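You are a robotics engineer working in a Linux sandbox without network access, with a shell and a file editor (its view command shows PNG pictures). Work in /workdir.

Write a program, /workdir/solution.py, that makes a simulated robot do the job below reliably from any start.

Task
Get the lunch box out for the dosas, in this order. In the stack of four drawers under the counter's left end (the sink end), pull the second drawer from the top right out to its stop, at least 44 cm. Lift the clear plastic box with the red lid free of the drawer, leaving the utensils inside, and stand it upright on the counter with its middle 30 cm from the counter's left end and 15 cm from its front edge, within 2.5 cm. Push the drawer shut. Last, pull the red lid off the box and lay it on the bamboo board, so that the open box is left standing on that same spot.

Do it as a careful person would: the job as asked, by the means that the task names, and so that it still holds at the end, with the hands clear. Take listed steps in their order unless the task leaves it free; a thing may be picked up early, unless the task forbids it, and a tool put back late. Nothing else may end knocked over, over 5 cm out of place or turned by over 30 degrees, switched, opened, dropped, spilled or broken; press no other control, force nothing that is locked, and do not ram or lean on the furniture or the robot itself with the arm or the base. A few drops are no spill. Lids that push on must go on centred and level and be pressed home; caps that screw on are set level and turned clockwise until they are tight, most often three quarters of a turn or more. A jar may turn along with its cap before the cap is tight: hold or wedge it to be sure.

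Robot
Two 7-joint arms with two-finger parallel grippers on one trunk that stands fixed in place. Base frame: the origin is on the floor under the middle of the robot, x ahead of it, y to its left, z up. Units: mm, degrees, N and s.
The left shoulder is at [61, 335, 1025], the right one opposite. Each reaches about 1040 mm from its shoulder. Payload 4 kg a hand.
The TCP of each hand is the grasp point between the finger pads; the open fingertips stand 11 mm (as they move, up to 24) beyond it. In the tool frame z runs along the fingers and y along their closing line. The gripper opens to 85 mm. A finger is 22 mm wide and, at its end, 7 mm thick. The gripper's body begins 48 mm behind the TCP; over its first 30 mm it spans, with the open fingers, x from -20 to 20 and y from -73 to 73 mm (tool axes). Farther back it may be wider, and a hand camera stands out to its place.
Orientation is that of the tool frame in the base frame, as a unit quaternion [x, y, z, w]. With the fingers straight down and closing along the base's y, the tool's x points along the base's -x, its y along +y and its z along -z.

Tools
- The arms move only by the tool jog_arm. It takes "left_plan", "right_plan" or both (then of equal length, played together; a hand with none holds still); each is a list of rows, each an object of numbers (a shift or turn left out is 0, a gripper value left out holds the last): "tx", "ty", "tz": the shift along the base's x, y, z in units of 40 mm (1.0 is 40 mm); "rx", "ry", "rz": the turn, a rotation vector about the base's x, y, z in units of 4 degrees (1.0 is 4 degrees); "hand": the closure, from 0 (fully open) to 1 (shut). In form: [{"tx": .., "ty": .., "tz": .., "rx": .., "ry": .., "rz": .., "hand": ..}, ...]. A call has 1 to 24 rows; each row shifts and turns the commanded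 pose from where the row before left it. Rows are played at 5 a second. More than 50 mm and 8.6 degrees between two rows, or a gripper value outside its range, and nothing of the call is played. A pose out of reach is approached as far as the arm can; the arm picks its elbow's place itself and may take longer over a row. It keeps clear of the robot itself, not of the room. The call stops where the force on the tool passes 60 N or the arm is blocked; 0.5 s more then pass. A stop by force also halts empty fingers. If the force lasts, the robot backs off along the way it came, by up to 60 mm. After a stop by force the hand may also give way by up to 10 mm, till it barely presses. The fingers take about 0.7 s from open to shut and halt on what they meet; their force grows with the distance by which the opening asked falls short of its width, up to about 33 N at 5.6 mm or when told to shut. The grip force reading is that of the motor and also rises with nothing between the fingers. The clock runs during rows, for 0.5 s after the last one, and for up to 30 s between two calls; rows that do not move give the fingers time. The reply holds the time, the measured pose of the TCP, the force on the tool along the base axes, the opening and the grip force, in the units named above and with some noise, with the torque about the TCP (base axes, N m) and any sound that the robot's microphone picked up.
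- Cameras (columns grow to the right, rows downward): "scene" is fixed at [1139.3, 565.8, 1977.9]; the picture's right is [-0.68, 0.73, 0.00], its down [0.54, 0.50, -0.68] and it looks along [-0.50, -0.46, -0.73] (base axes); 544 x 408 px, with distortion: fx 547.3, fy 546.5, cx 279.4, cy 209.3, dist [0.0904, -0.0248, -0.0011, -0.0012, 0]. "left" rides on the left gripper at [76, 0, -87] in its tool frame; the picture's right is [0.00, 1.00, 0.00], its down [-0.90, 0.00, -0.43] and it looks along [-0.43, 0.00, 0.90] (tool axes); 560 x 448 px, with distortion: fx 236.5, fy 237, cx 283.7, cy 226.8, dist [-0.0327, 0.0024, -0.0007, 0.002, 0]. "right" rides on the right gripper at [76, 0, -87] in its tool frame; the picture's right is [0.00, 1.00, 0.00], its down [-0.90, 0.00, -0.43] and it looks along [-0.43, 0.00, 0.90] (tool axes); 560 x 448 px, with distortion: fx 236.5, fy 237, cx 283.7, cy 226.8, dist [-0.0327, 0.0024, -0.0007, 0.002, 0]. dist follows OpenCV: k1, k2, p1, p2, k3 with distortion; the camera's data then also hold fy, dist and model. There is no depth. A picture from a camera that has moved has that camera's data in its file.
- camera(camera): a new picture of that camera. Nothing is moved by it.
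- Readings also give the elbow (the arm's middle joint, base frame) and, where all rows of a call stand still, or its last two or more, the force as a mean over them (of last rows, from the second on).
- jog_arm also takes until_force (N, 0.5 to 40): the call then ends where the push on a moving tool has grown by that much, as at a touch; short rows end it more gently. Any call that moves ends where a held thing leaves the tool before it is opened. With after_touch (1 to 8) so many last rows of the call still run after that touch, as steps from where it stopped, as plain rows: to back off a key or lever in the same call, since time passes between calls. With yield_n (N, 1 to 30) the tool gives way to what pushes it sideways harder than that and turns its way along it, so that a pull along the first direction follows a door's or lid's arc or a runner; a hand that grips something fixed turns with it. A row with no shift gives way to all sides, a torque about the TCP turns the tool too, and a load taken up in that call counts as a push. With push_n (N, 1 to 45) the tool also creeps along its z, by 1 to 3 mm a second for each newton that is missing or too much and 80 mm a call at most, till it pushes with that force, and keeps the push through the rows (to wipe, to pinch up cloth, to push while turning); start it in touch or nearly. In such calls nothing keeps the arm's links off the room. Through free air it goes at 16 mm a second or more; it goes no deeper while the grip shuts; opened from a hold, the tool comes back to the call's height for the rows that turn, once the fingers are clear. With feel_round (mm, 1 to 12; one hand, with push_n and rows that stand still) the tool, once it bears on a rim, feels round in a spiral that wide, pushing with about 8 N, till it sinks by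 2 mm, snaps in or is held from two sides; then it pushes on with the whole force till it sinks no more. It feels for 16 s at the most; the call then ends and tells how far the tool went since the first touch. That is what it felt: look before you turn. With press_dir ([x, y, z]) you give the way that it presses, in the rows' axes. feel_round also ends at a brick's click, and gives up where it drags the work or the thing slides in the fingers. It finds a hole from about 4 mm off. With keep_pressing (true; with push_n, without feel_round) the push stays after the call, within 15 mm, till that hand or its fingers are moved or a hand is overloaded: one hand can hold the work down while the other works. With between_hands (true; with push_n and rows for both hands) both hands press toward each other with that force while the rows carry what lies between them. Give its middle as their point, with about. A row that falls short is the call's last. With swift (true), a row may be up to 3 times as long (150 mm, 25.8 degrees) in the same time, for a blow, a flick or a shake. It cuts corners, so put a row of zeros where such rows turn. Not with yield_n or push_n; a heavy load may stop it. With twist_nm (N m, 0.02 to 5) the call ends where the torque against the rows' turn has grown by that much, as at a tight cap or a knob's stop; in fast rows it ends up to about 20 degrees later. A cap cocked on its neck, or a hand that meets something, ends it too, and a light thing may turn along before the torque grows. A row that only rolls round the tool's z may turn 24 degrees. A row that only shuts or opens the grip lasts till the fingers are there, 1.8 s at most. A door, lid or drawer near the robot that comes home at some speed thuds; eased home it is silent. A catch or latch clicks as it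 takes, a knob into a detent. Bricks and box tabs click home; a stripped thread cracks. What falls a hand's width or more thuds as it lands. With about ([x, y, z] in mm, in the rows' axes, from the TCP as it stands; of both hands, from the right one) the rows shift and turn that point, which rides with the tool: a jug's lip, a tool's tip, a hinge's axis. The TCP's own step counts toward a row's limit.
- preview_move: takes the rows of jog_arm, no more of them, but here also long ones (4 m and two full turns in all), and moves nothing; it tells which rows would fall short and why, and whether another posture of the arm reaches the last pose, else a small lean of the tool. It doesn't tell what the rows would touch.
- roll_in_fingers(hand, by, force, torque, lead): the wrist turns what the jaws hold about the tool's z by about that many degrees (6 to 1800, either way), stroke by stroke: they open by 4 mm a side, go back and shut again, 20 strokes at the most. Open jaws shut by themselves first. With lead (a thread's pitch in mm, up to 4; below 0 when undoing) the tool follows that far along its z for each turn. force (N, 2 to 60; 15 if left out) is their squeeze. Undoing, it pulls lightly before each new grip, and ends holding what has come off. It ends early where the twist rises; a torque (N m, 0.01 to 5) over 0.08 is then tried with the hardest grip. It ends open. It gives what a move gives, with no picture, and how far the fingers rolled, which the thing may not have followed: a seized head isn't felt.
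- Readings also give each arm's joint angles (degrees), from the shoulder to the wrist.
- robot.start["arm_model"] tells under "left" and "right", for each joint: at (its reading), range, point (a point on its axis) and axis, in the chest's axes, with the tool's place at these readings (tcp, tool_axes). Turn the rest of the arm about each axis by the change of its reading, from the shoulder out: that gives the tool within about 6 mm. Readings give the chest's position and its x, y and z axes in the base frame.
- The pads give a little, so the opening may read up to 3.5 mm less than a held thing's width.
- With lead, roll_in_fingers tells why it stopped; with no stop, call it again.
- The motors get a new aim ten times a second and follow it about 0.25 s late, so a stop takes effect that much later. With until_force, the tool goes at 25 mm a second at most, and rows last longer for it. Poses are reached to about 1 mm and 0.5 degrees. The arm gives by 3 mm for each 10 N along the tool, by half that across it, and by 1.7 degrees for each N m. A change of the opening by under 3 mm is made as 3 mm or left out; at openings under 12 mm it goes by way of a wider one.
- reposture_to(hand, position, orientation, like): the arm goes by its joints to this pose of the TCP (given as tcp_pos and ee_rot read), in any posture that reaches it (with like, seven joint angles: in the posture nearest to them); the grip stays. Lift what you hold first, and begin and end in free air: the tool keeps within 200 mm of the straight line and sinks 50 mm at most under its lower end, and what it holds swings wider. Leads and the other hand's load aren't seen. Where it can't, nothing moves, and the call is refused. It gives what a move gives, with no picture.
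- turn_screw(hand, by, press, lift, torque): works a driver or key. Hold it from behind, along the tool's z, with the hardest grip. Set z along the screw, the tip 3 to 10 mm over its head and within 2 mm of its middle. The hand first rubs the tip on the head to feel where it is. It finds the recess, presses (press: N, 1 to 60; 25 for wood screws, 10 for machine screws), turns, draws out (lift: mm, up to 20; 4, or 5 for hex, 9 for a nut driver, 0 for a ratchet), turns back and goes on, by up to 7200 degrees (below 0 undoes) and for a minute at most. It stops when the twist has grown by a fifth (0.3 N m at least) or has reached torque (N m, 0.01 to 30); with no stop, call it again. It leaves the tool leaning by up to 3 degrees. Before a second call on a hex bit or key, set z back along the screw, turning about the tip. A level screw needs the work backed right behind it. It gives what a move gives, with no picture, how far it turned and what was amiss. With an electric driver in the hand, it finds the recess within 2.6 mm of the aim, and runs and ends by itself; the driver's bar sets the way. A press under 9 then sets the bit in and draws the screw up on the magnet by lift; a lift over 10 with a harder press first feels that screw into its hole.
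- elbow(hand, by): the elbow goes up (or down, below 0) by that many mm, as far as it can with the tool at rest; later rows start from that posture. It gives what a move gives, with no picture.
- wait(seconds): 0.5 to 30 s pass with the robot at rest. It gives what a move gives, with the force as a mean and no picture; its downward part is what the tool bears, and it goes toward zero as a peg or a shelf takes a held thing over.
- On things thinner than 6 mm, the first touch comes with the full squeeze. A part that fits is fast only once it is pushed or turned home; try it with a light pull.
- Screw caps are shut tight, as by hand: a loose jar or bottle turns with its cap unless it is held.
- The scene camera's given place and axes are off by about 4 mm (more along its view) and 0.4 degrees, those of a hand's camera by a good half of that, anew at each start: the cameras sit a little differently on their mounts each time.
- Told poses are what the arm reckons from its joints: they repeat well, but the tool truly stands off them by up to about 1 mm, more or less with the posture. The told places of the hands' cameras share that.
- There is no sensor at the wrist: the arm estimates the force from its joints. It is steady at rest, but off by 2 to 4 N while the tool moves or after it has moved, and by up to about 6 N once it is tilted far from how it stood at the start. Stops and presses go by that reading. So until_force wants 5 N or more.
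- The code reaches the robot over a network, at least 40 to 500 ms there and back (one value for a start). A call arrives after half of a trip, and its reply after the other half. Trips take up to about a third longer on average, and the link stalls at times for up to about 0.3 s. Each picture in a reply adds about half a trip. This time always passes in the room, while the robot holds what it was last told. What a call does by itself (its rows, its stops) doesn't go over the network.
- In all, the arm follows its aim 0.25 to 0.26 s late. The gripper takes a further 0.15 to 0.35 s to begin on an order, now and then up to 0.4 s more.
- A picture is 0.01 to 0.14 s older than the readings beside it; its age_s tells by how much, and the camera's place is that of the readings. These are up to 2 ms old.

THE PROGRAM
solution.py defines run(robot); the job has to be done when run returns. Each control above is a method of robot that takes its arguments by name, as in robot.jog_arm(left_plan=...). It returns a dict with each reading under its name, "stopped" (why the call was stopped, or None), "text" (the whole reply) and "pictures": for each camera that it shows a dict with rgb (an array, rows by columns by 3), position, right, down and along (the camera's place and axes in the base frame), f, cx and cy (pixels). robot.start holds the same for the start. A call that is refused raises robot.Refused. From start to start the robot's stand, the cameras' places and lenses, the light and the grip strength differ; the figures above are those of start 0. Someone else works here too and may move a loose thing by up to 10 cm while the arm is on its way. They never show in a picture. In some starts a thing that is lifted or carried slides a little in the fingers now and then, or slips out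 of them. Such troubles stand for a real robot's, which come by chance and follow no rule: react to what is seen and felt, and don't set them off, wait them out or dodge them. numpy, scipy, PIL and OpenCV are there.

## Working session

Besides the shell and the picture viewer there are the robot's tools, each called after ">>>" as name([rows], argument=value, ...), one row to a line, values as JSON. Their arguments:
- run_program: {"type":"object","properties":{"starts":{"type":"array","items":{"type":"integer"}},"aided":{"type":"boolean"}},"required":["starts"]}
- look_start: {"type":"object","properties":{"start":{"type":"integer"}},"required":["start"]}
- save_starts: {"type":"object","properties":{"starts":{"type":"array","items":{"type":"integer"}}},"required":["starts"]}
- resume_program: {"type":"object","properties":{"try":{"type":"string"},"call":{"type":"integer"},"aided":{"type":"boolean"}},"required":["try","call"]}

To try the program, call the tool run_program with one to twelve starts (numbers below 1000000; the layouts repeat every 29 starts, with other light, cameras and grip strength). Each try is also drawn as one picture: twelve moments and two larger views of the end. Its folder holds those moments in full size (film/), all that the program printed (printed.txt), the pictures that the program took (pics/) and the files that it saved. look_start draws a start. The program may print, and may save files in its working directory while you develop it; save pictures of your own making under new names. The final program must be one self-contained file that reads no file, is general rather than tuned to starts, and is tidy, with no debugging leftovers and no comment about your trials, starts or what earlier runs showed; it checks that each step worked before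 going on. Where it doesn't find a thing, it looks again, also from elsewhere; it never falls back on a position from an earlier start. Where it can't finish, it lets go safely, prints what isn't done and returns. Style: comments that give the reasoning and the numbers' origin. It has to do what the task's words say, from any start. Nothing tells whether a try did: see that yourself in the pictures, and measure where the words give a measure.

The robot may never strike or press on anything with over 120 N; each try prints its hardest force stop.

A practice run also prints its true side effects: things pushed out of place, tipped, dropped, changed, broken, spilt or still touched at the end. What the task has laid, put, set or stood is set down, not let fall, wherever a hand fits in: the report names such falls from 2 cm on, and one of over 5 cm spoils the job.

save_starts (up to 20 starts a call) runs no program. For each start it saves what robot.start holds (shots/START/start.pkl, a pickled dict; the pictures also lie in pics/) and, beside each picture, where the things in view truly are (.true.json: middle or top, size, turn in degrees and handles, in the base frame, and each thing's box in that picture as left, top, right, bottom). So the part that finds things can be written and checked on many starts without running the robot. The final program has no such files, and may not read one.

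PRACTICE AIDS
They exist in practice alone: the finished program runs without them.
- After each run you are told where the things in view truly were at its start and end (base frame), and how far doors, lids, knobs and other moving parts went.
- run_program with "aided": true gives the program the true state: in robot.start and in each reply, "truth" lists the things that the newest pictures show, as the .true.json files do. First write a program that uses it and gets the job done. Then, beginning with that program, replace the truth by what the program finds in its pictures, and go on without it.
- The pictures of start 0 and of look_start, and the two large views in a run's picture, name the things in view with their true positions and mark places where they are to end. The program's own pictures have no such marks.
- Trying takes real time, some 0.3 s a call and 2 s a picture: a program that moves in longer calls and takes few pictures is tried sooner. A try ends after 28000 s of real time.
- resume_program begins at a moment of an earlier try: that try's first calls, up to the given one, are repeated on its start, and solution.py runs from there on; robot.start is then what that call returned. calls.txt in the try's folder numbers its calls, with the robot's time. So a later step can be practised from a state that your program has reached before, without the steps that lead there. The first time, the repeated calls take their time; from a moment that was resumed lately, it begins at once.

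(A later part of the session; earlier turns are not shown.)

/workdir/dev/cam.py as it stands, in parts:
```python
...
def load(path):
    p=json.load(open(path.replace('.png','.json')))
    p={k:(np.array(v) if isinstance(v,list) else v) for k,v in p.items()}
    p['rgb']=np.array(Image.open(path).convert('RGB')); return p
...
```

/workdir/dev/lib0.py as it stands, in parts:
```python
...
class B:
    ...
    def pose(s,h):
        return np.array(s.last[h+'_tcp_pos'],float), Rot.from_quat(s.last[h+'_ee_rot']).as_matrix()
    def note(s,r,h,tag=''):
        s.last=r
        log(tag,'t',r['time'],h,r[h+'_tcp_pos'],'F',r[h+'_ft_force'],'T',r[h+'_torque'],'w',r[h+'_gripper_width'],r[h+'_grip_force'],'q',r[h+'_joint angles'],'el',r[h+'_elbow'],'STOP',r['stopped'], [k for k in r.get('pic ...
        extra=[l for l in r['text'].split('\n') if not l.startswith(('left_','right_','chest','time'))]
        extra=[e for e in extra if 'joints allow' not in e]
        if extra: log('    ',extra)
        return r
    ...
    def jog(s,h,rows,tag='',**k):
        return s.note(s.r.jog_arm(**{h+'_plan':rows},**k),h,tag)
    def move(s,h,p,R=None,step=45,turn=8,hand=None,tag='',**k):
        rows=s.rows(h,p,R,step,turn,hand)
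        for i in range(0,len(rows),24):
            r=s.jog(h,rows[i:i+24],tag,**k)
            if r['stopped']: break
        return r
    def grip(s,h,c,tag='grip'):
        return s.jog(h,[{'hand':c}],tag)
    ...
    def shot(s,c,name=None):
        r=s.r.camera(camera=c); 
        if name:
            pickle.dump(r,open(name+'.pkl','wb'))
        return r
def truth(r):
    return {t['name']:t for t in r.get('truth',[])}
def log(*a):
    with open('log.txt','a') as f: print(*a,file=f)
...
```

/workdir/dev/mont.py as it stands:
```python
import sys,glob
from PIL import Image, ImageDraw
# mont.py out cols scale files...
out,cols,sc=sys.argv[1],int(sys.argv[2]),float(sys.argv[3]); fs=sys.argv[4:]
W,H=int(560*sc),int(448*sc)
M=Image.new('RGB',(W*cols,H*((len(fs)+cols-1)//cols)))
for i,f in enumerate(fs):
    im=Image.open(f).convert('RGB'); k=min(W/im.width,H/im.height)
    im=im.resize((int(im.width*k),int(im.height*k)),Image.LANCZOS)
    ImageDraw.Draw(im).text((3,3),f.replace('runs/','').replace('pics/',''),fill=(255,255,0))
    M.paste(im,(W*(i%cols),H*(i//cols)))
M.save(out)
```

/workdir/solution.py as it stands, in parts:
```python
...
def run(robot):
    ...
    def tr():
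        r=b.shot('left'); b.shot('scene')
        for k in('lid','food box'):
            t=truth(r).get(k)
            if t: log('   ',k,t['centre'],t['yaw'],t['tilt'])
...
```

View /tmp/a.png

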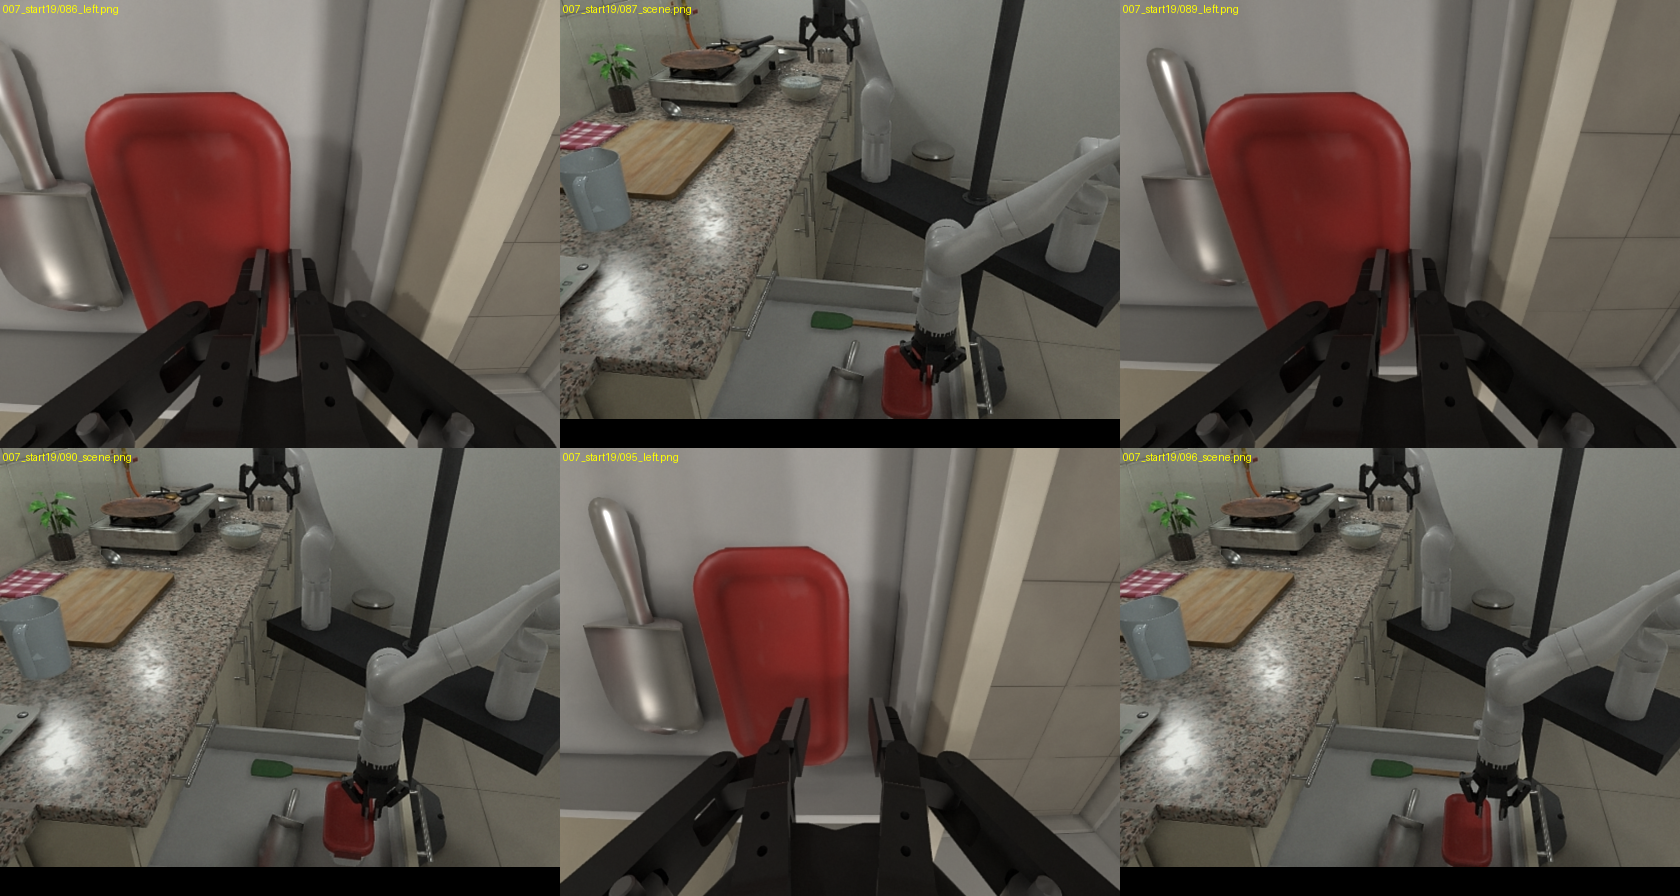

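```bash
cd /workdir
cat > dev/kin.py <<'E'
import numpy as np,pickle,json
from scipy.spatial.transform import Rotation as Rot
from scipy.optimize import least_squares
EZ=np.array([0,0,1.])
def unit(v):
    v=np.asarray(v,float); return v/np.linalg.norm(v)
def frame(z,x):
    z=unit(z); x=unit(np.asarray(x,float)-np.dot(x,z)*z); return np.c_[x,np.cross(z,x),z]
M=pickle.load(open('/workdir/shots/0/start.pkl','rb'))['arm_model']
def fk(h,q):
    m=M[h]; R=np.eye(3); t=np.array([0,0,1024.8]); pts=[]
    for a,p,q0,qi in zip(m['axis'],m['point'],m['at'],q):
        p=np.array(p); pts.append(R@p+t)
        r=Rot.from_rotvec(unit(a)*np.radians(qi-q0)).as_matrix()
        t=t+R@(p-r@p); R=R@r
    return R@np.array(m['tcp'])+t, R@np.array(m['tool_axes']).T, np.array(pts)
def ik(h,p,R,like,w=0.02):
    rg=np.array(M[h]['range']); like=np.clip(like,rg[:,0]+1.1,rg[:,1]-1.1)
    def f(q):
        a,b,_=fk(h,q); return np.r_[a-p,300*Rot.from_matrix(b@R.T).as_rotvec(),w*(q-like)]
    s=least_squares(f,like,bounds=(rg[:,0]+1,rg[:,1]-1)); return s.x,np.linalg.norm(s.fun[:6])
def cf(s):
    for c in ['left','right','scene']:
        for t in json.load(open(f'/workdir/shots/{s}/pics/000_{c}.true.json'))['things']:
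            if t['name'].startswith('second'):
                H=np.array(t['handles'][0]); n=H-np.array(t['centre']); n[2]=0; n=unit(n); u=np.cross(EZ,n)
                O=H-270*u-3*n; O[2]=0; return O,u,n
E
cat > /tmp/t.py <<'E'
import sys; sys.path.insert(0,'dev')
from kin import *
np.set_printoptions(precision=0,suppress=True,linewidth=200)
for s in range(0,40,4):
    d=pickle.load(open(f'shots/{s}/start.pkl','rb')); print(s,d['left_joint angles'],d['right_joint angles'], (fk('left',d['left_joint angles'])[0]-d['left_tcp_pos']).round(1))
Q=np.array([pickle.load(open(f'shots/{s}/start.pkl','rb'))['left_joint angles']+pickle.load(open(f'shots/{s}/start.pkl','rb'))['right_joint angles'] for s in range(40)]); print(Q.min(0),Q.max(0))
Q=np.array([pickle.load(open(f'shots/{s}/start.pkl','rb'))['left_tcp_pos']+pickle.load(open(f'shots/{s}/start.pkl','rb'))['right_tcp_pos'] for s in range(40)]); print(Q.min(0),Q.max(0))
G=[]
for s in range(29):
    O,u,n=cf(s); g=O+300*u-150*n
    G.append([s,*O[:2],np.degrees(np.arctan2(-n[1],-n[0])),*g[:2],np.hypot(g[0]-61,g[1]-335),np.degrees(np.arctan2(g[1]-335,g[0]-61)),np.hypot(g[0]-61,g[1]+335),np.degrees(np.arctan2(g[1]+335,g[0]-61)),*(O+270*u+478*n)[:2]])
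print('s O az(-n) goal dL azL dR azR handle_open'); print(np.array(G))
E
python3 /tmp/t.py
```

```text
0 [13.1, 19.4, -24.2, 71.1, 7.8, 91.2, 144.0] [25.2, -0.7, -2.8, 80.8, 0.0, 100.0, 151.9] [-0.  0. -0.]
4 [31.5, 2.9, 0.3, 76.9, -0.1, 100.2, 148.7] [10.8, 20.5, -27.4, 78.7, 9.3, 83.0, 142.2] [-0.  0.  0.]
8 [-8.6, 12.9, -38.7, 80.9, 8.1, 89.0, 150.5] [-10.3, 14.1, -42.6, 78.1, 9.5, 91.4, 148.8] [-0.  0. -0.]
12 [35.9, 13.4, -5.9, 66.2, 1.4, 100.4, 138.8] [-37.6, 21.1, -79.0, 84.9, 20.7, 90.9, 139.7] [ 0. -0.  0.]
16 [4.7, 18.4, -32.2, 77.5, 9.7, 86.9, 143.9] [133.1, -25.7, 81.8, 78.3, 26.2, 104.0, 134.6] [-0. -0. -1.]
20 [19.1, 11.5, -24.3, 76.1, 4.7, 93.4, 137.2] [32.4, 16.7, 58.5, 79.1, -14.2, 91.9, -155.4] [-0. -0.  0.]
24 [28.4, 11.1, -12.8, 76.0, 2.5, 93.1, 139.1] [-38.5, 19.7, -76.8, 88.5, 19.2, 87.0, 141.6] [ 0. -0.  0.]
28 [9.5, 18.2, -27.1, 70.8, 8.2, 92.8, 144.9] [132.7, -25.1, 81.7, 77.0, 25.8, 105.2, 135.3] [0. 0. 0.]
32 [0.4, 17.0, -35.7, 74.6, 9.8, 91.3, 145.4] [29.8, 2.0, -0.6, 77.0, 0.0, 101.1, 149.6] [0. 0. 0.]
36 [28.6, 0.6, -0.7, 79.7, 0.0, 99.7, 150.6] [35.0, 10.4, -4.0, 77.5, 0.7, 92.1, 141.0] [0. 0. 0.]
[ -41.  -28.  -92.   50.   -1.   82.  131.  -54.  -33.  -85.   68.  -14.   83. -155.] [134.  28.  84.  90.  28. 105. 159. 133.  28.  82.  93.  31. 105. 160.]
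[ 333.   60. 1073.  314. -394. 1073.] [ 456.  228. 1191.  459.  -81. 1203.]
s O az(-n) goal dL azL dR azR handle_open
[[   0.  891.   97.  -52.  748. -207.  875.  -38.  699.   11.  383.  305.]
 [   1.  838.  220.  -46.  727.  -96.  793.  -33.  707.   20.  312.  377.]
 [   2.  869.  264.  -43.  776.  -58.  816.  -29.  767.   21.  335.  390.]
 [   3.  870.  267.  -41.  784.  -58.  823.  -29.  774.   21.  332.  380.]
 [   4.  812.  350.  -38.  746.   21.  754.  -25.  772.   27.  269.  431.]
 [   5.  832.  266.  -42.  746.  -58.  789.  -30.  739.   22.  295.  381.]
 [   6.  886.  212.  -44.  788. -109.  852.  -31.  762.   17.  354.  345.]
 [   7.  820.  337.  -39.  748.    9.  760.  -25.  768.   27.  279.  428.]
 [   8.  830.  308.  -38.  761.  -21.  785.  -27.  768.   24.  288.  393.]
 [   9.  902.  100.  -50.  766. -207.  890.  -38.  717.   10.  390.  296.]
 [  10.  908.  252.  -44.  809.  -69.  850.  -28.  794.   20.  376.  388.]
 [  11.  821.  263.  -41.  737.  -62.  784.  -30.  729.   22.  283.  373.]
 [  12.  887.  124.  -50.  755. -185.  867.  -37.  710.   12.  371.  313.]
 [  13.  878.  272.  -42.  792.  -52.  827.  -28.  784.   21.  341.  387.]
 [  14.  856.  303.  -43.  762.  -19.  785.  -27.  769.   24.  322.  430.]
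 [  15.  930.  133.  -50.  796. -174.  895.  -35.  753.   12.  415.  326.]
 [  16.  874.  137.  -49.  747. -174.  854.  -37.  705.   13.  356.  318.]
 [  17.  866.  333.  -38.  799.    4.  809.  -24.  812.   25.  323.  415.]
 [  18.  880.  135.  -50.  748. -174.  855.  -37.  706.   13.  364.  324.]
 [  19.  950.  147.  -51.  811. -158.  897.  -33.  770.   13.  440.  350.]
 [  20.  869.   72.  -52.  726. -231.  873.  -40.  673.    9.  362.  282.]
 [  21.  860.  204.  -45.  751. -113.  823.  -33.  725.   18.  332.  356.]
 [  22.  943.  184.  -47.  823. -129.  892.  -31.  790.   15.  421.  354.]
 [  23.  851.  191.  -46.  738. -125.  819.  -34.  709.   17.  325.  349.]
 [  24.  896.  112.  -51.  756. -193.  873.  -37.  710.   12.  387.  316.]
 [  25.  826.  307.  -39.  751.  -20.  776.  -27.  759.   25.  285.  401.]
 [  26.  818.  355.  -38.  751.   27.  755.  -24.  779.   28.  276.  439.]
 [  27.  838.  219.  -39.  765. -108.  831.  -32.  739.   18.  297.  312.]
 [  28.  868.  192.  -45.  759. -125.  836.  -33.  729.   17.  340.  344.]]
```

```bash
cd /workdir; cat >> dev/lib0.py <<'E'
def az(a): return np.array([np.cos(np.radians(a)),np.sin(np.radians(a)),0])
def lean(d,al):
    al=np.radians(al); return frame(d*np.sin(al)-EZ*np.cos(al),d+EZ*1e-3 if al<0.1 else EZ)
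def repost(b,h,p,R,like=None,tag='repost'):
    k={} if like is None else {'like':[float(x) for x in like]}
    return b.note(b.r.reposture_to(hand=h,position=[float(x) for x in p],orientation=[float(x) for x in Rot.from_matrix(R).as_quat()],**k),h,tag)
def tr(b,cams=('right','scene')):
    for c in cams: r=b.shot(c)
    T={}
    T.update(truth(r))
    for k in('lid','food box'):
        t=T.get(k)
        if t: log('   ',k,t['centre'],t['yaw'],t['tilt'])
    return T
E
cat dev/lib0.py > solution.py; cat >> solution.py <<'E'
def run(robot):
    b=B(robot)
    b.last=robot.wait(seconds=0.5)
    u=az(-141.1); n=np.cross(u,EZ)
    c=np.array([590,262,0.]); G=np.array([811,-158,0.])
    p,R=b.pose('left')
    b.move('left',p+EZ*150)
    b.move('left',[450,600,1050])
    AL=30
    R=lean(-u,AL)
    def pinch_tcp(c,d,side,ztip,al,R):
        # lowest pad corner at ztip, on the middle of the long side
        tip=c+side*43+EZ*ztip
        return tip-R[:,2]*23.5+R[:,0]*11
    t=pinch_tcp(c,-u,-n,680,AL,R)
    repost(b,'right',[450,-50,1050],R,like=[30,40,-20,80,10,40,-20])
    b.move('right',t+EZ*100,R,hand=0.6)
    b.move('right',t+EZ*10,R)
    tr(b,('scene','right'))
    b.move('right',t-EZ*8,R,until_force=5,step=2,tag='touch')
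    p,_=b.pose('right'); log(p-t)
    b.move('right',p+EZ*1.7)
    b.grip('right',1)
    b.move('right',p+EZ*40,step=8,tag='lift')
    tr(b,('scene','right'))
    b.move('right',p+EZ*310,step=25,tag='lift')
    tr(b,('scene','right'))
    d=az(-15); R=lean(d,AL); side=np.cross(d,EZ)
    t=pinch_tcp(G,d,side,680-617+900,AL,R)
    b.move('right',t+EZ*25,R,step=25,turn=5,tag='carry')
    tr(b,('scene','right'))
    b.move('right',t-EZ*8,R,until_force=5,step=3,tag='touch')
    b.grip('right',0.6)
    p,_=b.pose('right')
    b.move('right',p+EZ*40-d*40)
    tr(b,('scene','right'))
E
```

```text
(no output)
```

>>> resume_program(try="runs/006_start19", call=38, aided=true)

```text
start 19: the program ran to its end; ended at 106 s after 25 calls; force stops 0; side effects: none; picture: runs/008_start19/film.png
truly, at the start (base frame, mm): second left drawer unit drawer middle [892.0, -211.0, 636.0], slid to 0.0 (shut 0.0, open 475.0); counter front strip top [244.0, -586.0, 900.0], turned -141.0 degrees
truly, at the end (base frame, mm): second left drawer unit drawer middle [595.0, 159.0, 636.0], slid to 475.0 (shut 0.0, open 475.0); food box middle [811.0, -158.0, 930.0], turned 165.0 degrees; counter front strip top [244.0, -586.0, 900.0], turned -141.0 degrees; lid middle [811.0, -158.0, 959.0], turned 165.0 degrees; water jug middle [894.0, -373.0, 972.0], turned 59.0 degrees; kitchen scale tare button middle [989.0, -212.0, 919.0], slid to -0.0 (shut 0.0, open 2.0); top left drawer unit drawer middle [892.0, -211.0, 780.0], slid to 0.0 (shut 0.0, open 475.0); kitchen scale middle [1085.0, -245.0, 909.0], turned -141.0 degrees; flour tin middle [1005.0, -521.0, 950.0], turned -141.0 degrees
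truly, parts that move: second left drawer unit drawer slides from 0 (shut) to 475 (open) mm: 0 at the start, 0 to 475 on the way, 475 at the end; kitchen scale tare button slides from 0 (shut) to 2 (open) mm: -0 at the start, -0 to -0 on the way, -0 at the end; top left drawer unit drawer slides from 0 (shut) to 475 (open) mm: 0 at the start, 0 to 0 on the way, 0 at the end
```

```bash
cd /workdir; d=$(ls -d runs/*|tail -1); cat $d/log.txt | sed 's/ T \[[^]]*\]//; s/ el \[[^]]*\]//' | cut -c1-220; python3 dev/mont.py /tmp/a.png 4 0.9 $(ls $d/pics/*.png | tail -8)
```

```text
 t 64.8 left [561.9, 297.0, 910.3] F [0.1, 0.7, 0.0] w 0.0 21.8 q [-31.2, 52.7, -70.0, 85.3, 50.0, 77.0, 98.8] STOP None []
 t 67.2 left [449.3, 600.1, 1050.6] F [-0.6, -0.6, -0.4] w 0.0 21.6 q [-73.0, 46.0, -84.1, 75.0, 45.7, 96.0, 139.4] STOP None []
repost t 77.0 right [449.6, -50.0, 1050.3] F [0.1, 1.6, -1.4] w 85.2 0.0 q [-1.4, 7.8, -39.5, 107.4, 6.2, 36.8, -1.9] STOP None []
 t 79.5 right [615.5, 226.9, 805.4] F [1.4, 0.7, -0.1] w 34.0 0.2 q [39.4, 61.3, -16.8, 60.7, 33.5, 32.4, -29.2] STOP None []
 t 80.9 right [615.6, 226.7, 715.5] F [-1.7, 1.9, 1.3] w 34.0 0.1 q [41.1, 68.8, -12.5, 61.1, 34.9, 23.8, -32.0] STOP None []
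    lid [590.0, 262.0, 676.0] -141.0 0
    food box [590.0, 262.0, 647.0] -141.0 0
touch t 84.4 right [615.6, 228.0, 706.0] F [0.2, 0.7, 1.5] w 34.0 0.1 q [41.4, 69.7, -11.6, 61.0, 34.8, 22.4, -32.9] STOP stopped in row 9 (right hand): the force on the tool changed by as much as was asked; the commande
     ["stopped in row 9 (right hand): the force on the tool changed by as much as was asked; the commanded pose now lies on the row's line, as far along as the tool got"]
[0.32818381 0.86086975 0.14840301]
 t 85.4 right [615.0, 227.5, 707.0] F [-0.4, 1.0, 0.3] w 34.0 0.0 q [41.5, 69.5, -11.6, 61.2, 34.8, 22.5, -32.9] STOP None []
grip t 87.0 right [615.1, 227.8, 707.3] F [-0.6, 1.5, 0.6] w 12.0 37.9 q [41.5, 69.5, -11.6, 61.2, 34.8, 22.5, -32.9] STOP None []
lift t 88.8 right [616.1, 227.1, 746.2] F [0.2, 1.3, -1.3] w 12.0 38.4 q [40.7, 66.0, -13.3, 61.6, 33.8, 25.9, -31.1] STOP None []
    lid [590.0, 262.0, 714.0] -141.0 0
    food box [590.0, 262.0, 685.0] -141.0 0
lift t 92.8 right [615.9, 228.9, 1015.4] F [1.1, 1.1, 0.0] w 12.0 37.5 q [39.4, 51.1, -21.6, 42.9, 25.4, 59.1, -17.6] STOP None []
    lid [590.0, 263.0, 984.0] -141.0 0
    food box [590.0, 263.0, 955.0] -141.0 0
carry t 98.3 right [798.2, -199.4, 1012.7] F [-0.7, 0.4, -1.0] w 12.0 38.0 q [13.6, 46.1, -6.6, 50.7, 23.8, 59.4, -40.0] STOP None []
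    lid [811.0, -158.0, 981.0] 165.0 1
    food box [810.0, -158.0, 952.0] 165.0 1
touch t 102.1 right [798.7, -199.1, 990.7] F [-1.0, 1.5, 1.5] w 12.0 37.6 q [13.5, 46.5, -6.1, 54.2, 24.1, 55.3, -41.4] STOP stopped in row 10 (right hand): the force on the tool changed by as much as was asked; the comm
     ["stopped in row 10 (right hand): the force on the tool changed by as much as was asked; the commanded pose now lies on the row's line, as far along as the tool got"]
grip t 103.4 right [798.7, -199.2, 990.6] F [-1.0, 1.4, 1.3] w 33.6 0.1 q [13.5, 46.5, -6.1, 54.2, 24.1, 55.3, -41.4] STOP None []
 t 104.8 right [759.4, -188.4, 1030.2] F [-0.3, 0.0, -0.5] w 33.6 0.0 q [15.4, 39.8, -5.9, 59.6, 24.1, 57.0, -43.2] STOP None []
    lid [811.0, -158.0, 959.0] 165.0 0
    food box [811.0, -158.0, 930.0] 165.0 0
```

View /tmp/a.png

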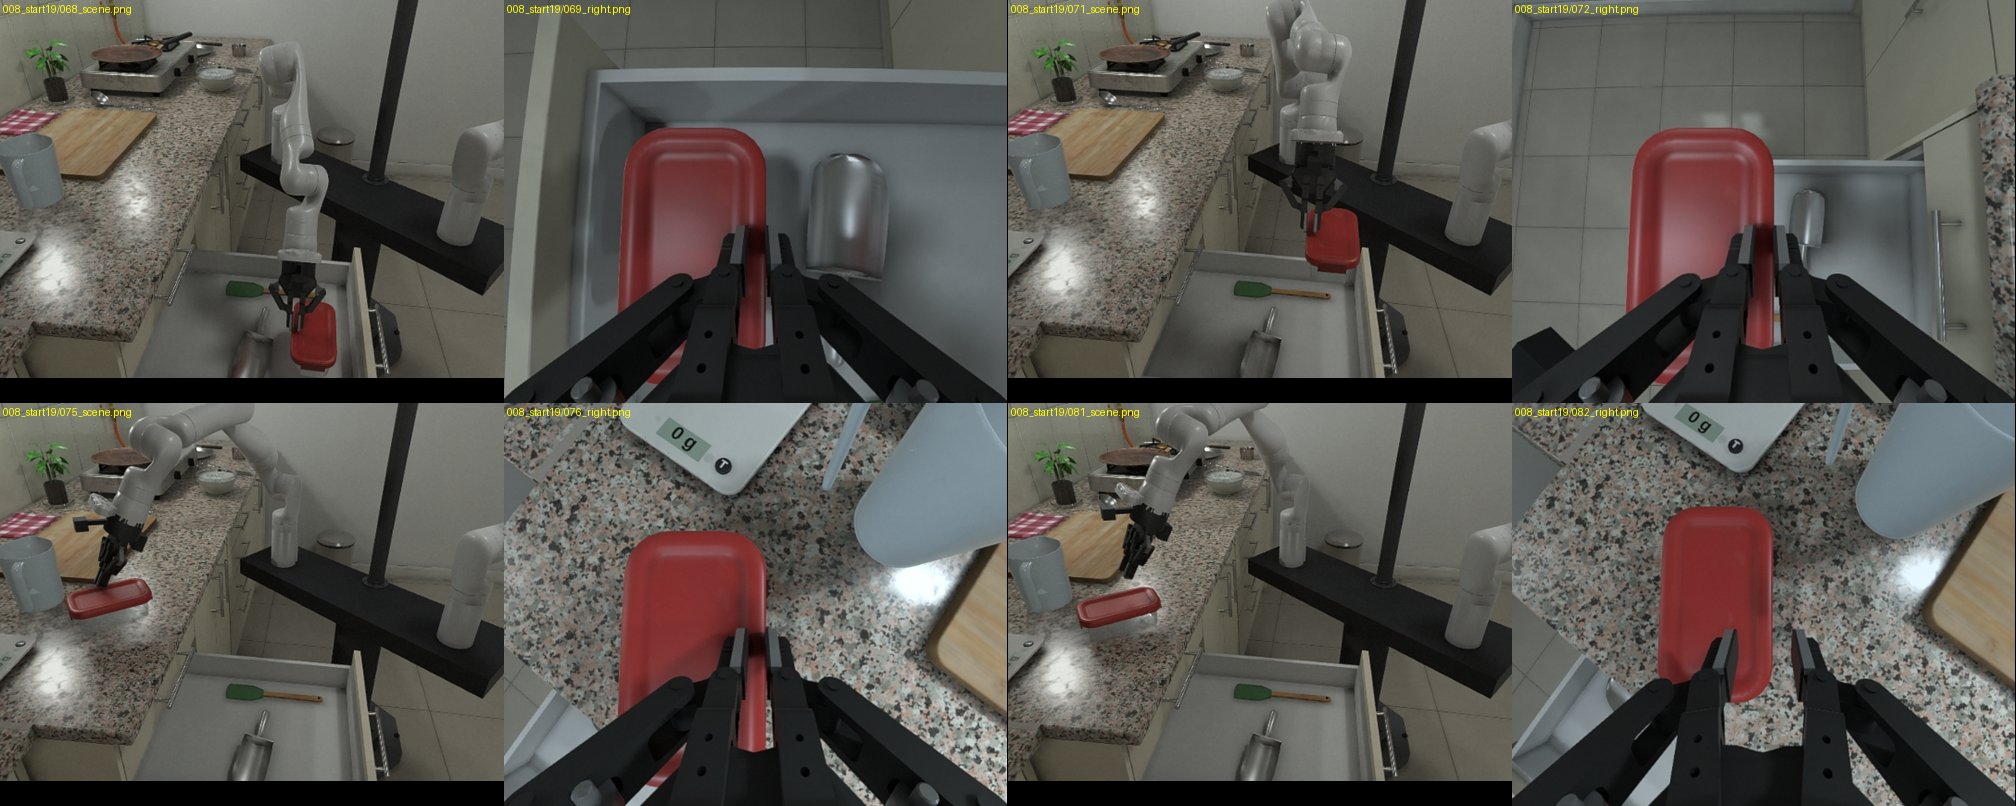

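```bash
cd /workdir
cat > dev/show.sh <<'E'
d=${2:-$(ls -d /workdir/runs/*|tail -1)}; grep -v "^     \[\"stopped" $d/log.txt | sed 's/ T \[[^]]*\]//; s/ el \[[^]]*\]//; s/STOP None \[\]//' | cut -c1-200; python3 /workdir/dev/mont.py /tmp/a.png 4 0.9 $(ls $d/pics/*.png | tail -${1:-8})
E
cat dev/lib0.py > solution.py; cat >> solution.py <<'E'
def run(robot):
    b=B(robot)
    b.last=robot.wait(seconds=0.5)
    G=np.array([811,-158,0.]); d=az(-15); side=np.cross(d,EZ)
    AL=30; R=lean(d,AL)
    t=G+side*43+EZ*963-R[:,2]*23.5+R[:,0]*11
    b.move('right',t+EZ*100-d*100+side*100)
    RL=lean(d,70); h=G-d*55+EZ*924
    repost(b,'left',h-RL[:,2]*100+EZ*40,RL,like=[40,60,-20,100,0,-40,-20])
    b.move('left',h-d*70,RL,hand=0)
    tr(b,('scene','left'))
    b.move('left',h,RL,step=5,until_force=6,tag='in')
    tr(b,('scene','left'))
    b.grip('left',1)
    tr(b,('scene','left'))
    b.move('right',t+EZ*60,R)
    b.move('right',t+EZ*10,R)
    b.move('right',t-EZ*8,R,until_force=5,step=2,tag='touch')
    p,_=b.pose('right'); log(p-t)
    b.move('right',p+EZ*1.5)
    b.grip('right',1)
    tr(b,('scene','right'))
    for i in range(16):
        r=b.jog('right',[{'tz':2/40},{},{}],tag='pull')
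        T=truth(b.shot('left'))
        log('    L',r['left_tcp_pos'],r['left_ft_force'],r['left_torque'],r['right_torque'],[(T[k]['centre'],T[k]['tilt']) for k in ('lid','food box') if k in T])
    tr(b,('scene','right'))
E
```

```text
(no output)
```

>>> resume_program(try="runs/008_start19", call=63, aided=true)

```text
start 19: the program ran to its end; ended at 169 s after 53 calls; force stops 0; side effects: tiffin box is still touched; tiffin box/cap is still touched; picture: runs/009_start19/film.png
truly, at the start (base frame, mm): second left drawer unit drawer middle [892.0, -211.0, 636.0], slid to 0.0 (shut 0.0, open 475.0); counter front strip top [244.0, -586.0, 900.0], turned -141.0 degrees
truly, at the end (base frame, mm): second left drawer unit drawer middle [595.0, 159.0, 636.0], slid to 475.0 (shut 0.0, open 475.0); food box middle [816.0, -158.0, 954.0], turned 166.0 degrees; counter front strip top [244.0, -586.0, 900.0], turned -141.0 degrees; lid middle [810.0, -156.0, 982.0], turned 166.0 degrees; water jug middle [894.0, -373.0, 972.0], turned 59.0 degrees; top left drawer unit drawer middle [892.0, -211.0, 780.0], slid to 0.0 (shut 0.0, open 475.0); kitchen scale tare button middle [989.0, -212.0, 919.0], slid to -0.0 (shut 0.0, open 2.0); kitchen scale middle [1085.0, -245.0, 909.0], turned -141.0 degrees; flour tin lid middle [1005.0, -521.0, 1006.0], turned -141.0 degrees; flour tin middle [1005.0, -521.0, 950.0], turned -141.0 degrees; silicone spatula middle [501.0, 52.0, 623.0], turned -51.0 degrees; flour scoop middle [662.0, 155.0, 637.0], turned -147.0 degrees
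truly, parts that move: second left drawer unit drawer slides from 0 (shut) to 475 (open) mm: 0 at the start, 0 to 475 on the way, 475 at the end; kitchen scale tare button slides from 0 (shut) to 2 (open) mm: -0 at the start, -0 to -0 on the way, -0 at the end; top left drawer unit drawer slides from 0 (shut) to 475 (open) mm: 0 at the start, 0 to 0 on the way, 0 at the end; blender speed dial turns from 0 (shut) to 120 (open) degrees: 0 at the start, 0 to 0 on the way, 0 at the end
```

```bash
cd /workdir; bash dev/show.sh | sed '/^pull/s/ q \[.*//'; d=$(ls -d runs/*|tail -1); python3 dev/mont.py /tmp/a.png 4 0.9 $(ls $d/pics/*.png | tail -26 | sed -n '1,2p;5,8p;25,26p')
```

```text
 t 109.1 right [675.6, -269.1, 1088.8] F [-0.7, 1.5, 0.4] w 33.6 0.1 q [7.2, 23.6, -7.5, 76.5, 20.7, 54.6, -36.8] 
repost t 117.8 left [667.5, -119.9, 998.0] F [0.2, 0.1, -2.0] w 0.0 21.7 q [67.8, 45.1, 30.9, 95.7, -50.9, -23.4, 16.6] 
 t 119.5 left [689.9, -125.4, 924.1] F [-0.4, 0.0, -1.4] w 84.8 0.0 q [62.4, 53.9, 25.0, 92.9, -44.3, -30.3, 8.7] 
    lid [811.0, -158.0, 959.0] 165.0 0
    food box [811.0, -158.0, 930.0] 165.0 0
in t 124.1 left [757.9, -143.4, 924.2] F [0.0, 0.3, -2.3] w 84.8 0.0 q [58.3, 59.7, 28.2, 78.6, -48.0, -21.1, 12.8] 
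    lid [811.0, -158.0, 959.0] 165.0 0
    food box [811.0, -158.0, 930.0] 165.0 0
grip t 126.9 left [757.6, -142.9, 924.6] F [-0.4, -0.8, 0.5] w 78.0 37.9 q [59.0, 59.9, 29.1, 78.5, -49.5, -20.8, 13.3] 
    lid [812.0, -158.0, 959.0] 165.0 0
    food box [812.0, -158.0, 930.0] 165.0 0
 t 130.1 right [798.3, -199.8, 1049.7] F [0.7, 0.7, -0.7] w 33.6 0.2 q [14.0, 45.5, -5.6, 45.1, 21.6, 64.8, -37.0] 
 t 131.4 right [796.5, -199.2, 1000.1] F [0.9, 0.5, 0.4] w 33.6 0.2 q [14.3, 45.9, -4.5, 53.4, 22.5, 56.5, -40.1] 
touch t 134.1 right [797.1, -199.7, 989.5] F [0.1, 0.4, 1.3] w 33.6 0.1 q [14.0, 46.2, -4.5, 54.7, 22.2, 54.8, -40.4] STOP stopped in row 9 (right hand): the force on the tool changed by as much as wa
[-0.62283194 -0.7407307   0.64840301]
 t 135.8 right [797.9, -198.7, 990.4] F [-0.1, 0.2, 0.4] w 33.6 0.0 q [14.1, 46.3, -4.5, 54.2, 22.2, 55.1, -40.4] 
grip t 137.4 right [797.8, -199.0, 990.5] F [0.6, -0.2, 0.9] w 12.0 37.5 q [14.1, 46.3, -4.5, 54.3, 22.2, 55.1, -40.3] 
    lid [812.0, -158.0, 959.0] 165.0 0
    food box [812.0, -158.0, 930.0] 165.0 0
pull t 139.6 right [797.9, -199.0, 990.7] F [1.1, -0.1, -0.9] w 12.0 37.1
    L [757.3, -143.0, 924.7] [-1.5, -0.3, -2.1] [-0.14, -0.53, 0.24] [0.0, 0.08, -0.1] [([812.0, -158.0, 960.0], 0), ([812.0, -158.0, 931.0], 0)]
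pull t 141.4 right [797.4, -198.7, 992.6] F [1.3, -0.5, -3.2] w 12.0 38.1
    L [757.2, -142.9, 926.0] [-2.0, 0.4, 0.3] [-0.2, -0.49, 0.26] [-0.15, -0.14, -0.03] [([811.0, -158.0, 961.0], 0), ([811.0, -158.0, 932.0], 0)]
pull t 143.2 right [798.3, -198.9, 993.9] F [0.1, 0.2, -4.8] w 12.0 38.0
    L [757.8, -143.1, 927.2] [-1.1, -0.5, 1.3] [-0.24, -0.54, 0.33] [-0.18, -0.22, -0.13] [([812.0, -158.0, 963.0], 1), ([812.0, -158.0, 933.0], 1)]
pull t 145.1 right [798.0, -198.6, 995.9] F [0.6, -1.2, -7.2] w 12.0 37.8
    L [758.0, -143.1, 928.9] [-1.6, 0.5, 3.3] [-0.37, -0.58, 0.24] [-0.22, -0.29, 0.01] [([812.0, -158.0, 965.0], 1), ([812.0, -158.0, 935.0], 1)]
pull t 146.9 right [798.3, -198.8, 997.8] F [-1.0, -0.4, -7.9] w 12.0 37.6
    L [758.4, -143.4, 930.4] [-0.6, -0.4, 4.0] [-0.37, -0.62, 0.28] [-0.18, -0.36, -0.07] [([812.0, -158.0, 966.0], 1), ([813.0, -158.0, 937.0], 1)]
pull t 148.7 right [797.6, -199.0, 999.8] F [-0.7, -0.7, -8.0] w 12.0 37.9
    L [758.3, -143.8, 930.9] [-0.7, -0.4, 4.5] [-0.46, -0.51, 0.25] [-0.01, -0.31, -0.16] [([812.0, -158.0, 968.0], 2), ([813.0, -159.0, 939.0], 2)]
pull t 150.5 right [797.8, -199.0, 1001.3] F [-1.3, 0.2, -8.4] w 12.0 37.7
    L [759.0, -143.9, 931.6] [0.2, -0.3, 5.1] [-0.52, -0.5, 0.21] [0.06, -0.28, -0.11] [([812.0, -158.0, 969.0], 3), ([813.0, -159.0, 940.0], 3)]
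pull t 152.3 right [797.7, -198.2, 1003.6] F [-2.3, 0.0, -9.0] w 12.0 37.4
    L [759.6, -143.5, 932.8] [1.3, -1.4, 4.9] [-0.56, -0.53, 0.36] [-0.1, -0.16, -0.13] [([812.0, -157.0, 971.0], 4), ([814.0, -158.0, 942.0], 4)]
pull t 154.2 right [797.8, -198.5, 1004.7] F [-2.4, 0.5, -9.2] w 12.0 37.6
    L [759.8, -143.7, 933.6] [2.2, -1.4, 5.5] [-0.6, -0.5, 0.39] [-0.05, -0.16, -0.15] [([812.0, -157.0, 973.0], 5), ([814.0, -158.0, 944.0], 5)]
pull t 156.0 right [797.6, -198.3, 1006.2] F [-2.2, 1.1, -10.1] w 12.0 38.0
    L [760.0, -143.9, 934.2] [2.4, -1.6, 6.2] [-0.62, -0.46, 0.32] [-0.17, -0.14, 0.01] [([812.0, -157.0, 974.0], 6), ([815.0, -158.0, 945.0], 6)]
pull t 157.8 right [796.9, -198.0, 1008.1] F [-4.0, 1.7, -10.5] w 12.0 37.9
    L [760.2, -144.1, 934.6] [2.9, -1.7, 6.7] [-0.6, -0.4, 0.23] [-0.07, -0.26, 0.22] [([811.0, -157.0, 976.0], 7), ([815.0, -159.0, 947.0], 7)]
pull t 159.6 right [796.7, -198.2, 1009.2] F [-3.6, 2.2, -11.2] w 12.0 38.0
    L [760.4, -144.5, 935.1] [2.7, -2.6, 7.2] [-0.58, -0.41, 0.35] [-0.1, -0.2, -0.07] [([811.0, -157.0, 977.0], 8), ([815.0, -159.0, 948.0], 8)]
pull t 161.5 right [796.3, -198.0, 1010.6] F [-3.6, 2.3, -11.2] w 12.0 38.1
    L [760.5, -144.5, 935.5] [3.1, -2.7, 7.7] [-0.55, -0.38, 0.32] [-0.14, -0.12, -0.11] [([811.0, -157.0, 978.0], 9), ([815.0, -159.0, 950.0], 9)]
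pull t 163.3 right [796.2, -197.7, 1012.3] F [-4.0, 3.4, -11.0] w 12.0 38.1
    L [761.0, -144.3, 936.3] [3.8, -2.5, 7.8] [-0.58, -0.4, 0.36] [-0.34, -0.16, -0.12] [([811.0, -157.0, 980.0], 10), ([815.0, -159.0, 951.0], 10)]
pull t 165.1 right [796.3, -197.3, 1013.5] F [-4.8, 3.8, -11.3] w 12.0 37.6
    L [761.5, -144.4, 937.1] [4.0, -2.3, 7.9] [-0.65, -0.46, 0.33] [-0.24, -0.13, -0.15] [([811.0, -157.0, 981.0], 11), ([816.0, -158.0, 953.0], 11)]
pull t 167.0 right [795.9, -197.3, 1014.8] F [-5.1, 3.4, -12.1] w 12.0 39.0
    L [761.7, -144.4, 937.6] [4.4, -2.7, 8.8] [-0.64, -0.41, 0.35] [-0.3, -0.2, -0.14] [([811.0, -156.0, 982.0], 11), ([816.0, -158.0, 954.0], 11)]
    lid [810.0, -156.0, 982.0] 166.0 11
    food box [816.0, -158.0, 954.0] 166.0 11
```

View /tmp/a.png

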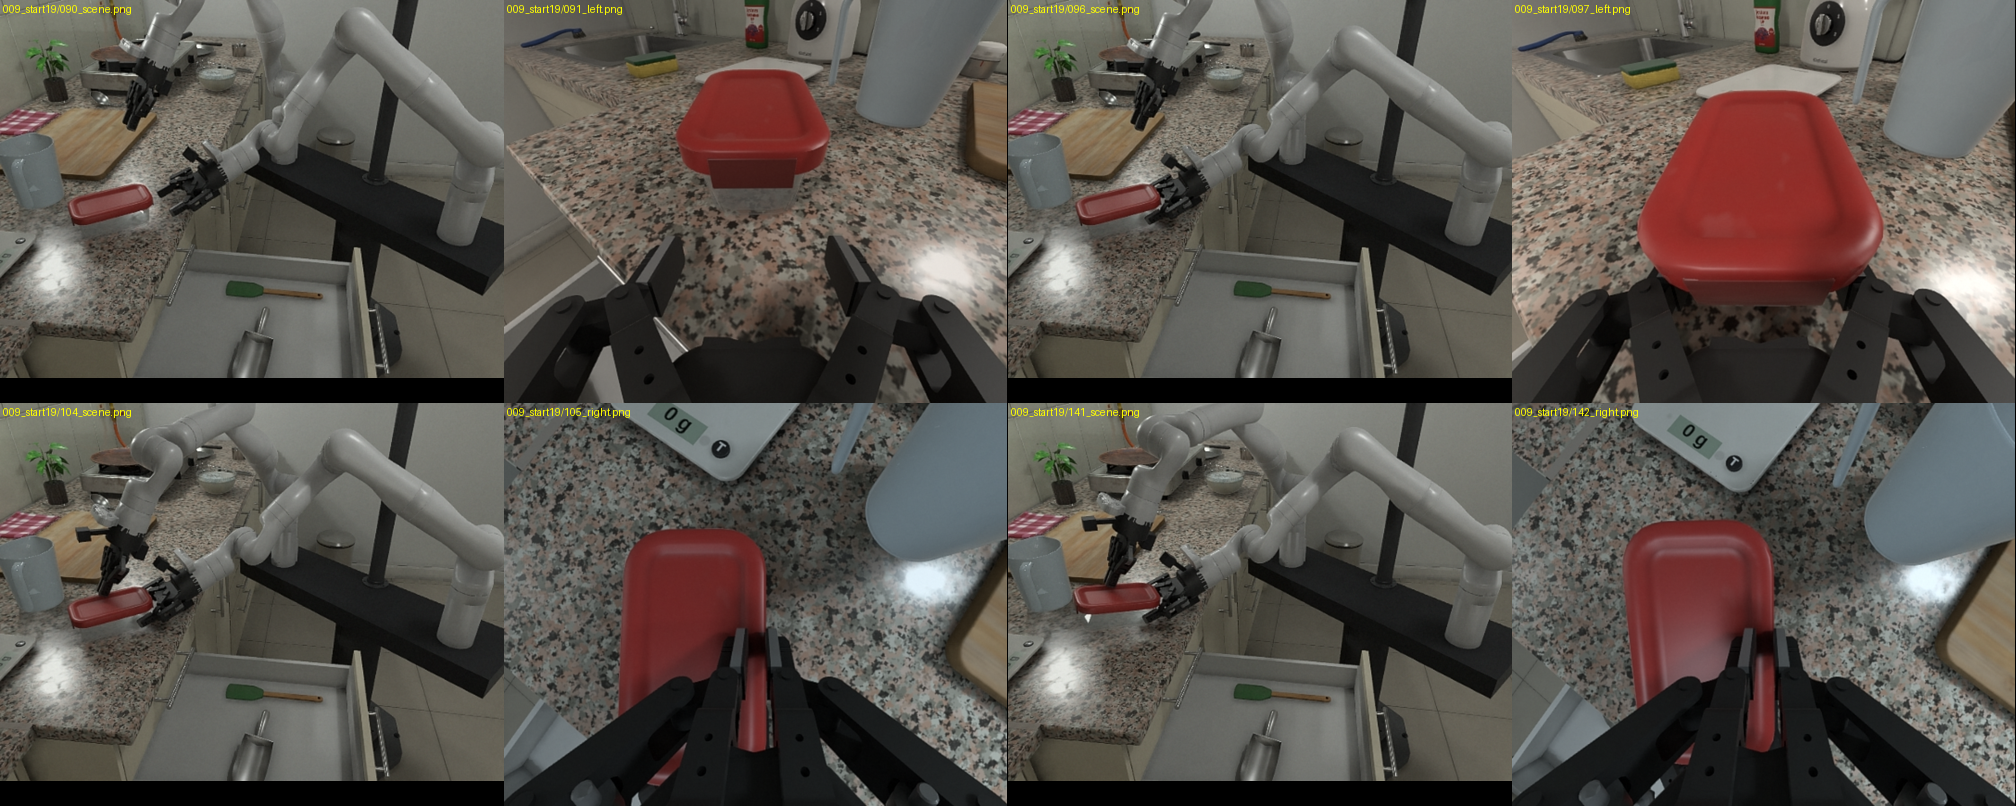

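```bash
cd /workdir
cat dev/lib0.py > solution.py; cat >> solution.py <<'E'
def run(robot):
    b=B(robot)
    b.last=robot.wait(seconds=0.5)
    G=np.array([811,-158,0.]); d=az(-15); side=np.cross(d,EZ)
    AL=22; R=lean(d,AL)
    t=G+side*43-d*25+EZ*963-R[:,2]*23.5+R[:,0]*11
    b.move('right',t+EZ*100-d*100+side*100,R)
    RL=lean(d,76); h=G-d*38+EZ*924
    repost(b,'left',h-RL[:,2]*120+EZ*40,RL,like=[60,58,28,80,-48,-21,12])
    b.move('left',h-d*80+EZ*5,RL,hand=0)
    b.move('left',h-d*60,RL,hand=0)
    b.move('left',h,RL,step=5,until_force=6,tag='in')
    tr(b,('scene','left'))
    b.grip('left',1)
    tr(b,('scene','left'))
    b.move('right',t+EZ*60,R)
    b.move('right',t+EZ*10,R)
    b.move('right',t-EZ*8,R,until_force=5,step=2,tag='touch')
    p,_=b.pose('right'); log(p-t)
    b.move('right',p+EZ*1.5)
    b.grip('right',1)
    tr(b,('scene','right'))
    for i in range(8):
        r=b.note(robot.jog_arm(right_plan=[{'tz':1/40}]*3+[{}]*2,left_plan=[{'tz':-0.7/40}]*3+[{}]*2),'right','pull')
        T=truth(b.shot('left'))
        log('    L',r['left_tcp_pos'],r['left_ft_force'],r['left_torque'],r['right_torque'],[(T[k]['centre'],T[k]['tilt']) for k in ('lid','food box') if k in T])
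    tr(b,('scene','right'))
E
```

```text
(no output)
```

>>> resume_program(try="runs/008_start19", call=63, aided=true)

```text
start 19: the program ran to its end; ended at 152 s after 36 calls; force stops 0; side effects: tiffin box/cap is still touched; picture: runs/010_start19/film.png
truly, at the start (base frame, mm): second left drawer unit drawer middle [892.0, -211.0, 636.0], slid to 0.0 (shut 0.0, open 475.0); counter front strip top [244.0, -586.0, 900.0], turned -141.0 degrees
truly, at the end (base frame, mm): second left drawer unit drawer middle [595.0, 159.0, 636.0], slid to 475.0 (shut 0.0, open 475.0); food box middle [811.0, -158.0, 954.0], turned 165.0 degrees; counter front strip top [244.0, -586.0, 900.0], turned -141.0 degrees; lid middle [811.0, -158.0, 983.0], turned 165.0 degrees; water jug middle [894.0, -373.0, 972.0], turned 59.0 degrees; kitchen scale tare button middle [989.0, -212.0, 919.0], slid to -0.0 (shut 0.0, open 2.0); top left drawer unit drawer middle [892.0, -211.0, 780.0], slid to 0.0 (shut 0.0, open 475.0); kitchen scale middle [1085.0, -245.0, 909.0], turned -141.0 degrees; silicone spatula middle [501.0, 52.0, 623.0], turned -51.0 degrees; flour tin lid middle [1005.0, -521.0, 1006.0], turned -141.0 degrees; flour tin middle [1005.0, -521.0, 950.0], turned -141.0 degrees; flour scoop middle [662.0, 155.0, 637.0], turned -147.0 degrees
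truly, parts that move: second left drawer unit drawer slides from 0 (shut) to 475 (open) mm: 0 at the start, 0 to 475 on the way, 475 at the end; kitchen scale tare button slides from 0 (shut) to 2 (open) mm: -0 at the start, -0 to -0 on the way, -0 at the end; top left drawer unit drawer slides from 0 (shut) to 475 (open) mm: 0 at the start, 0 to 0 on the way, 0 at the end
```

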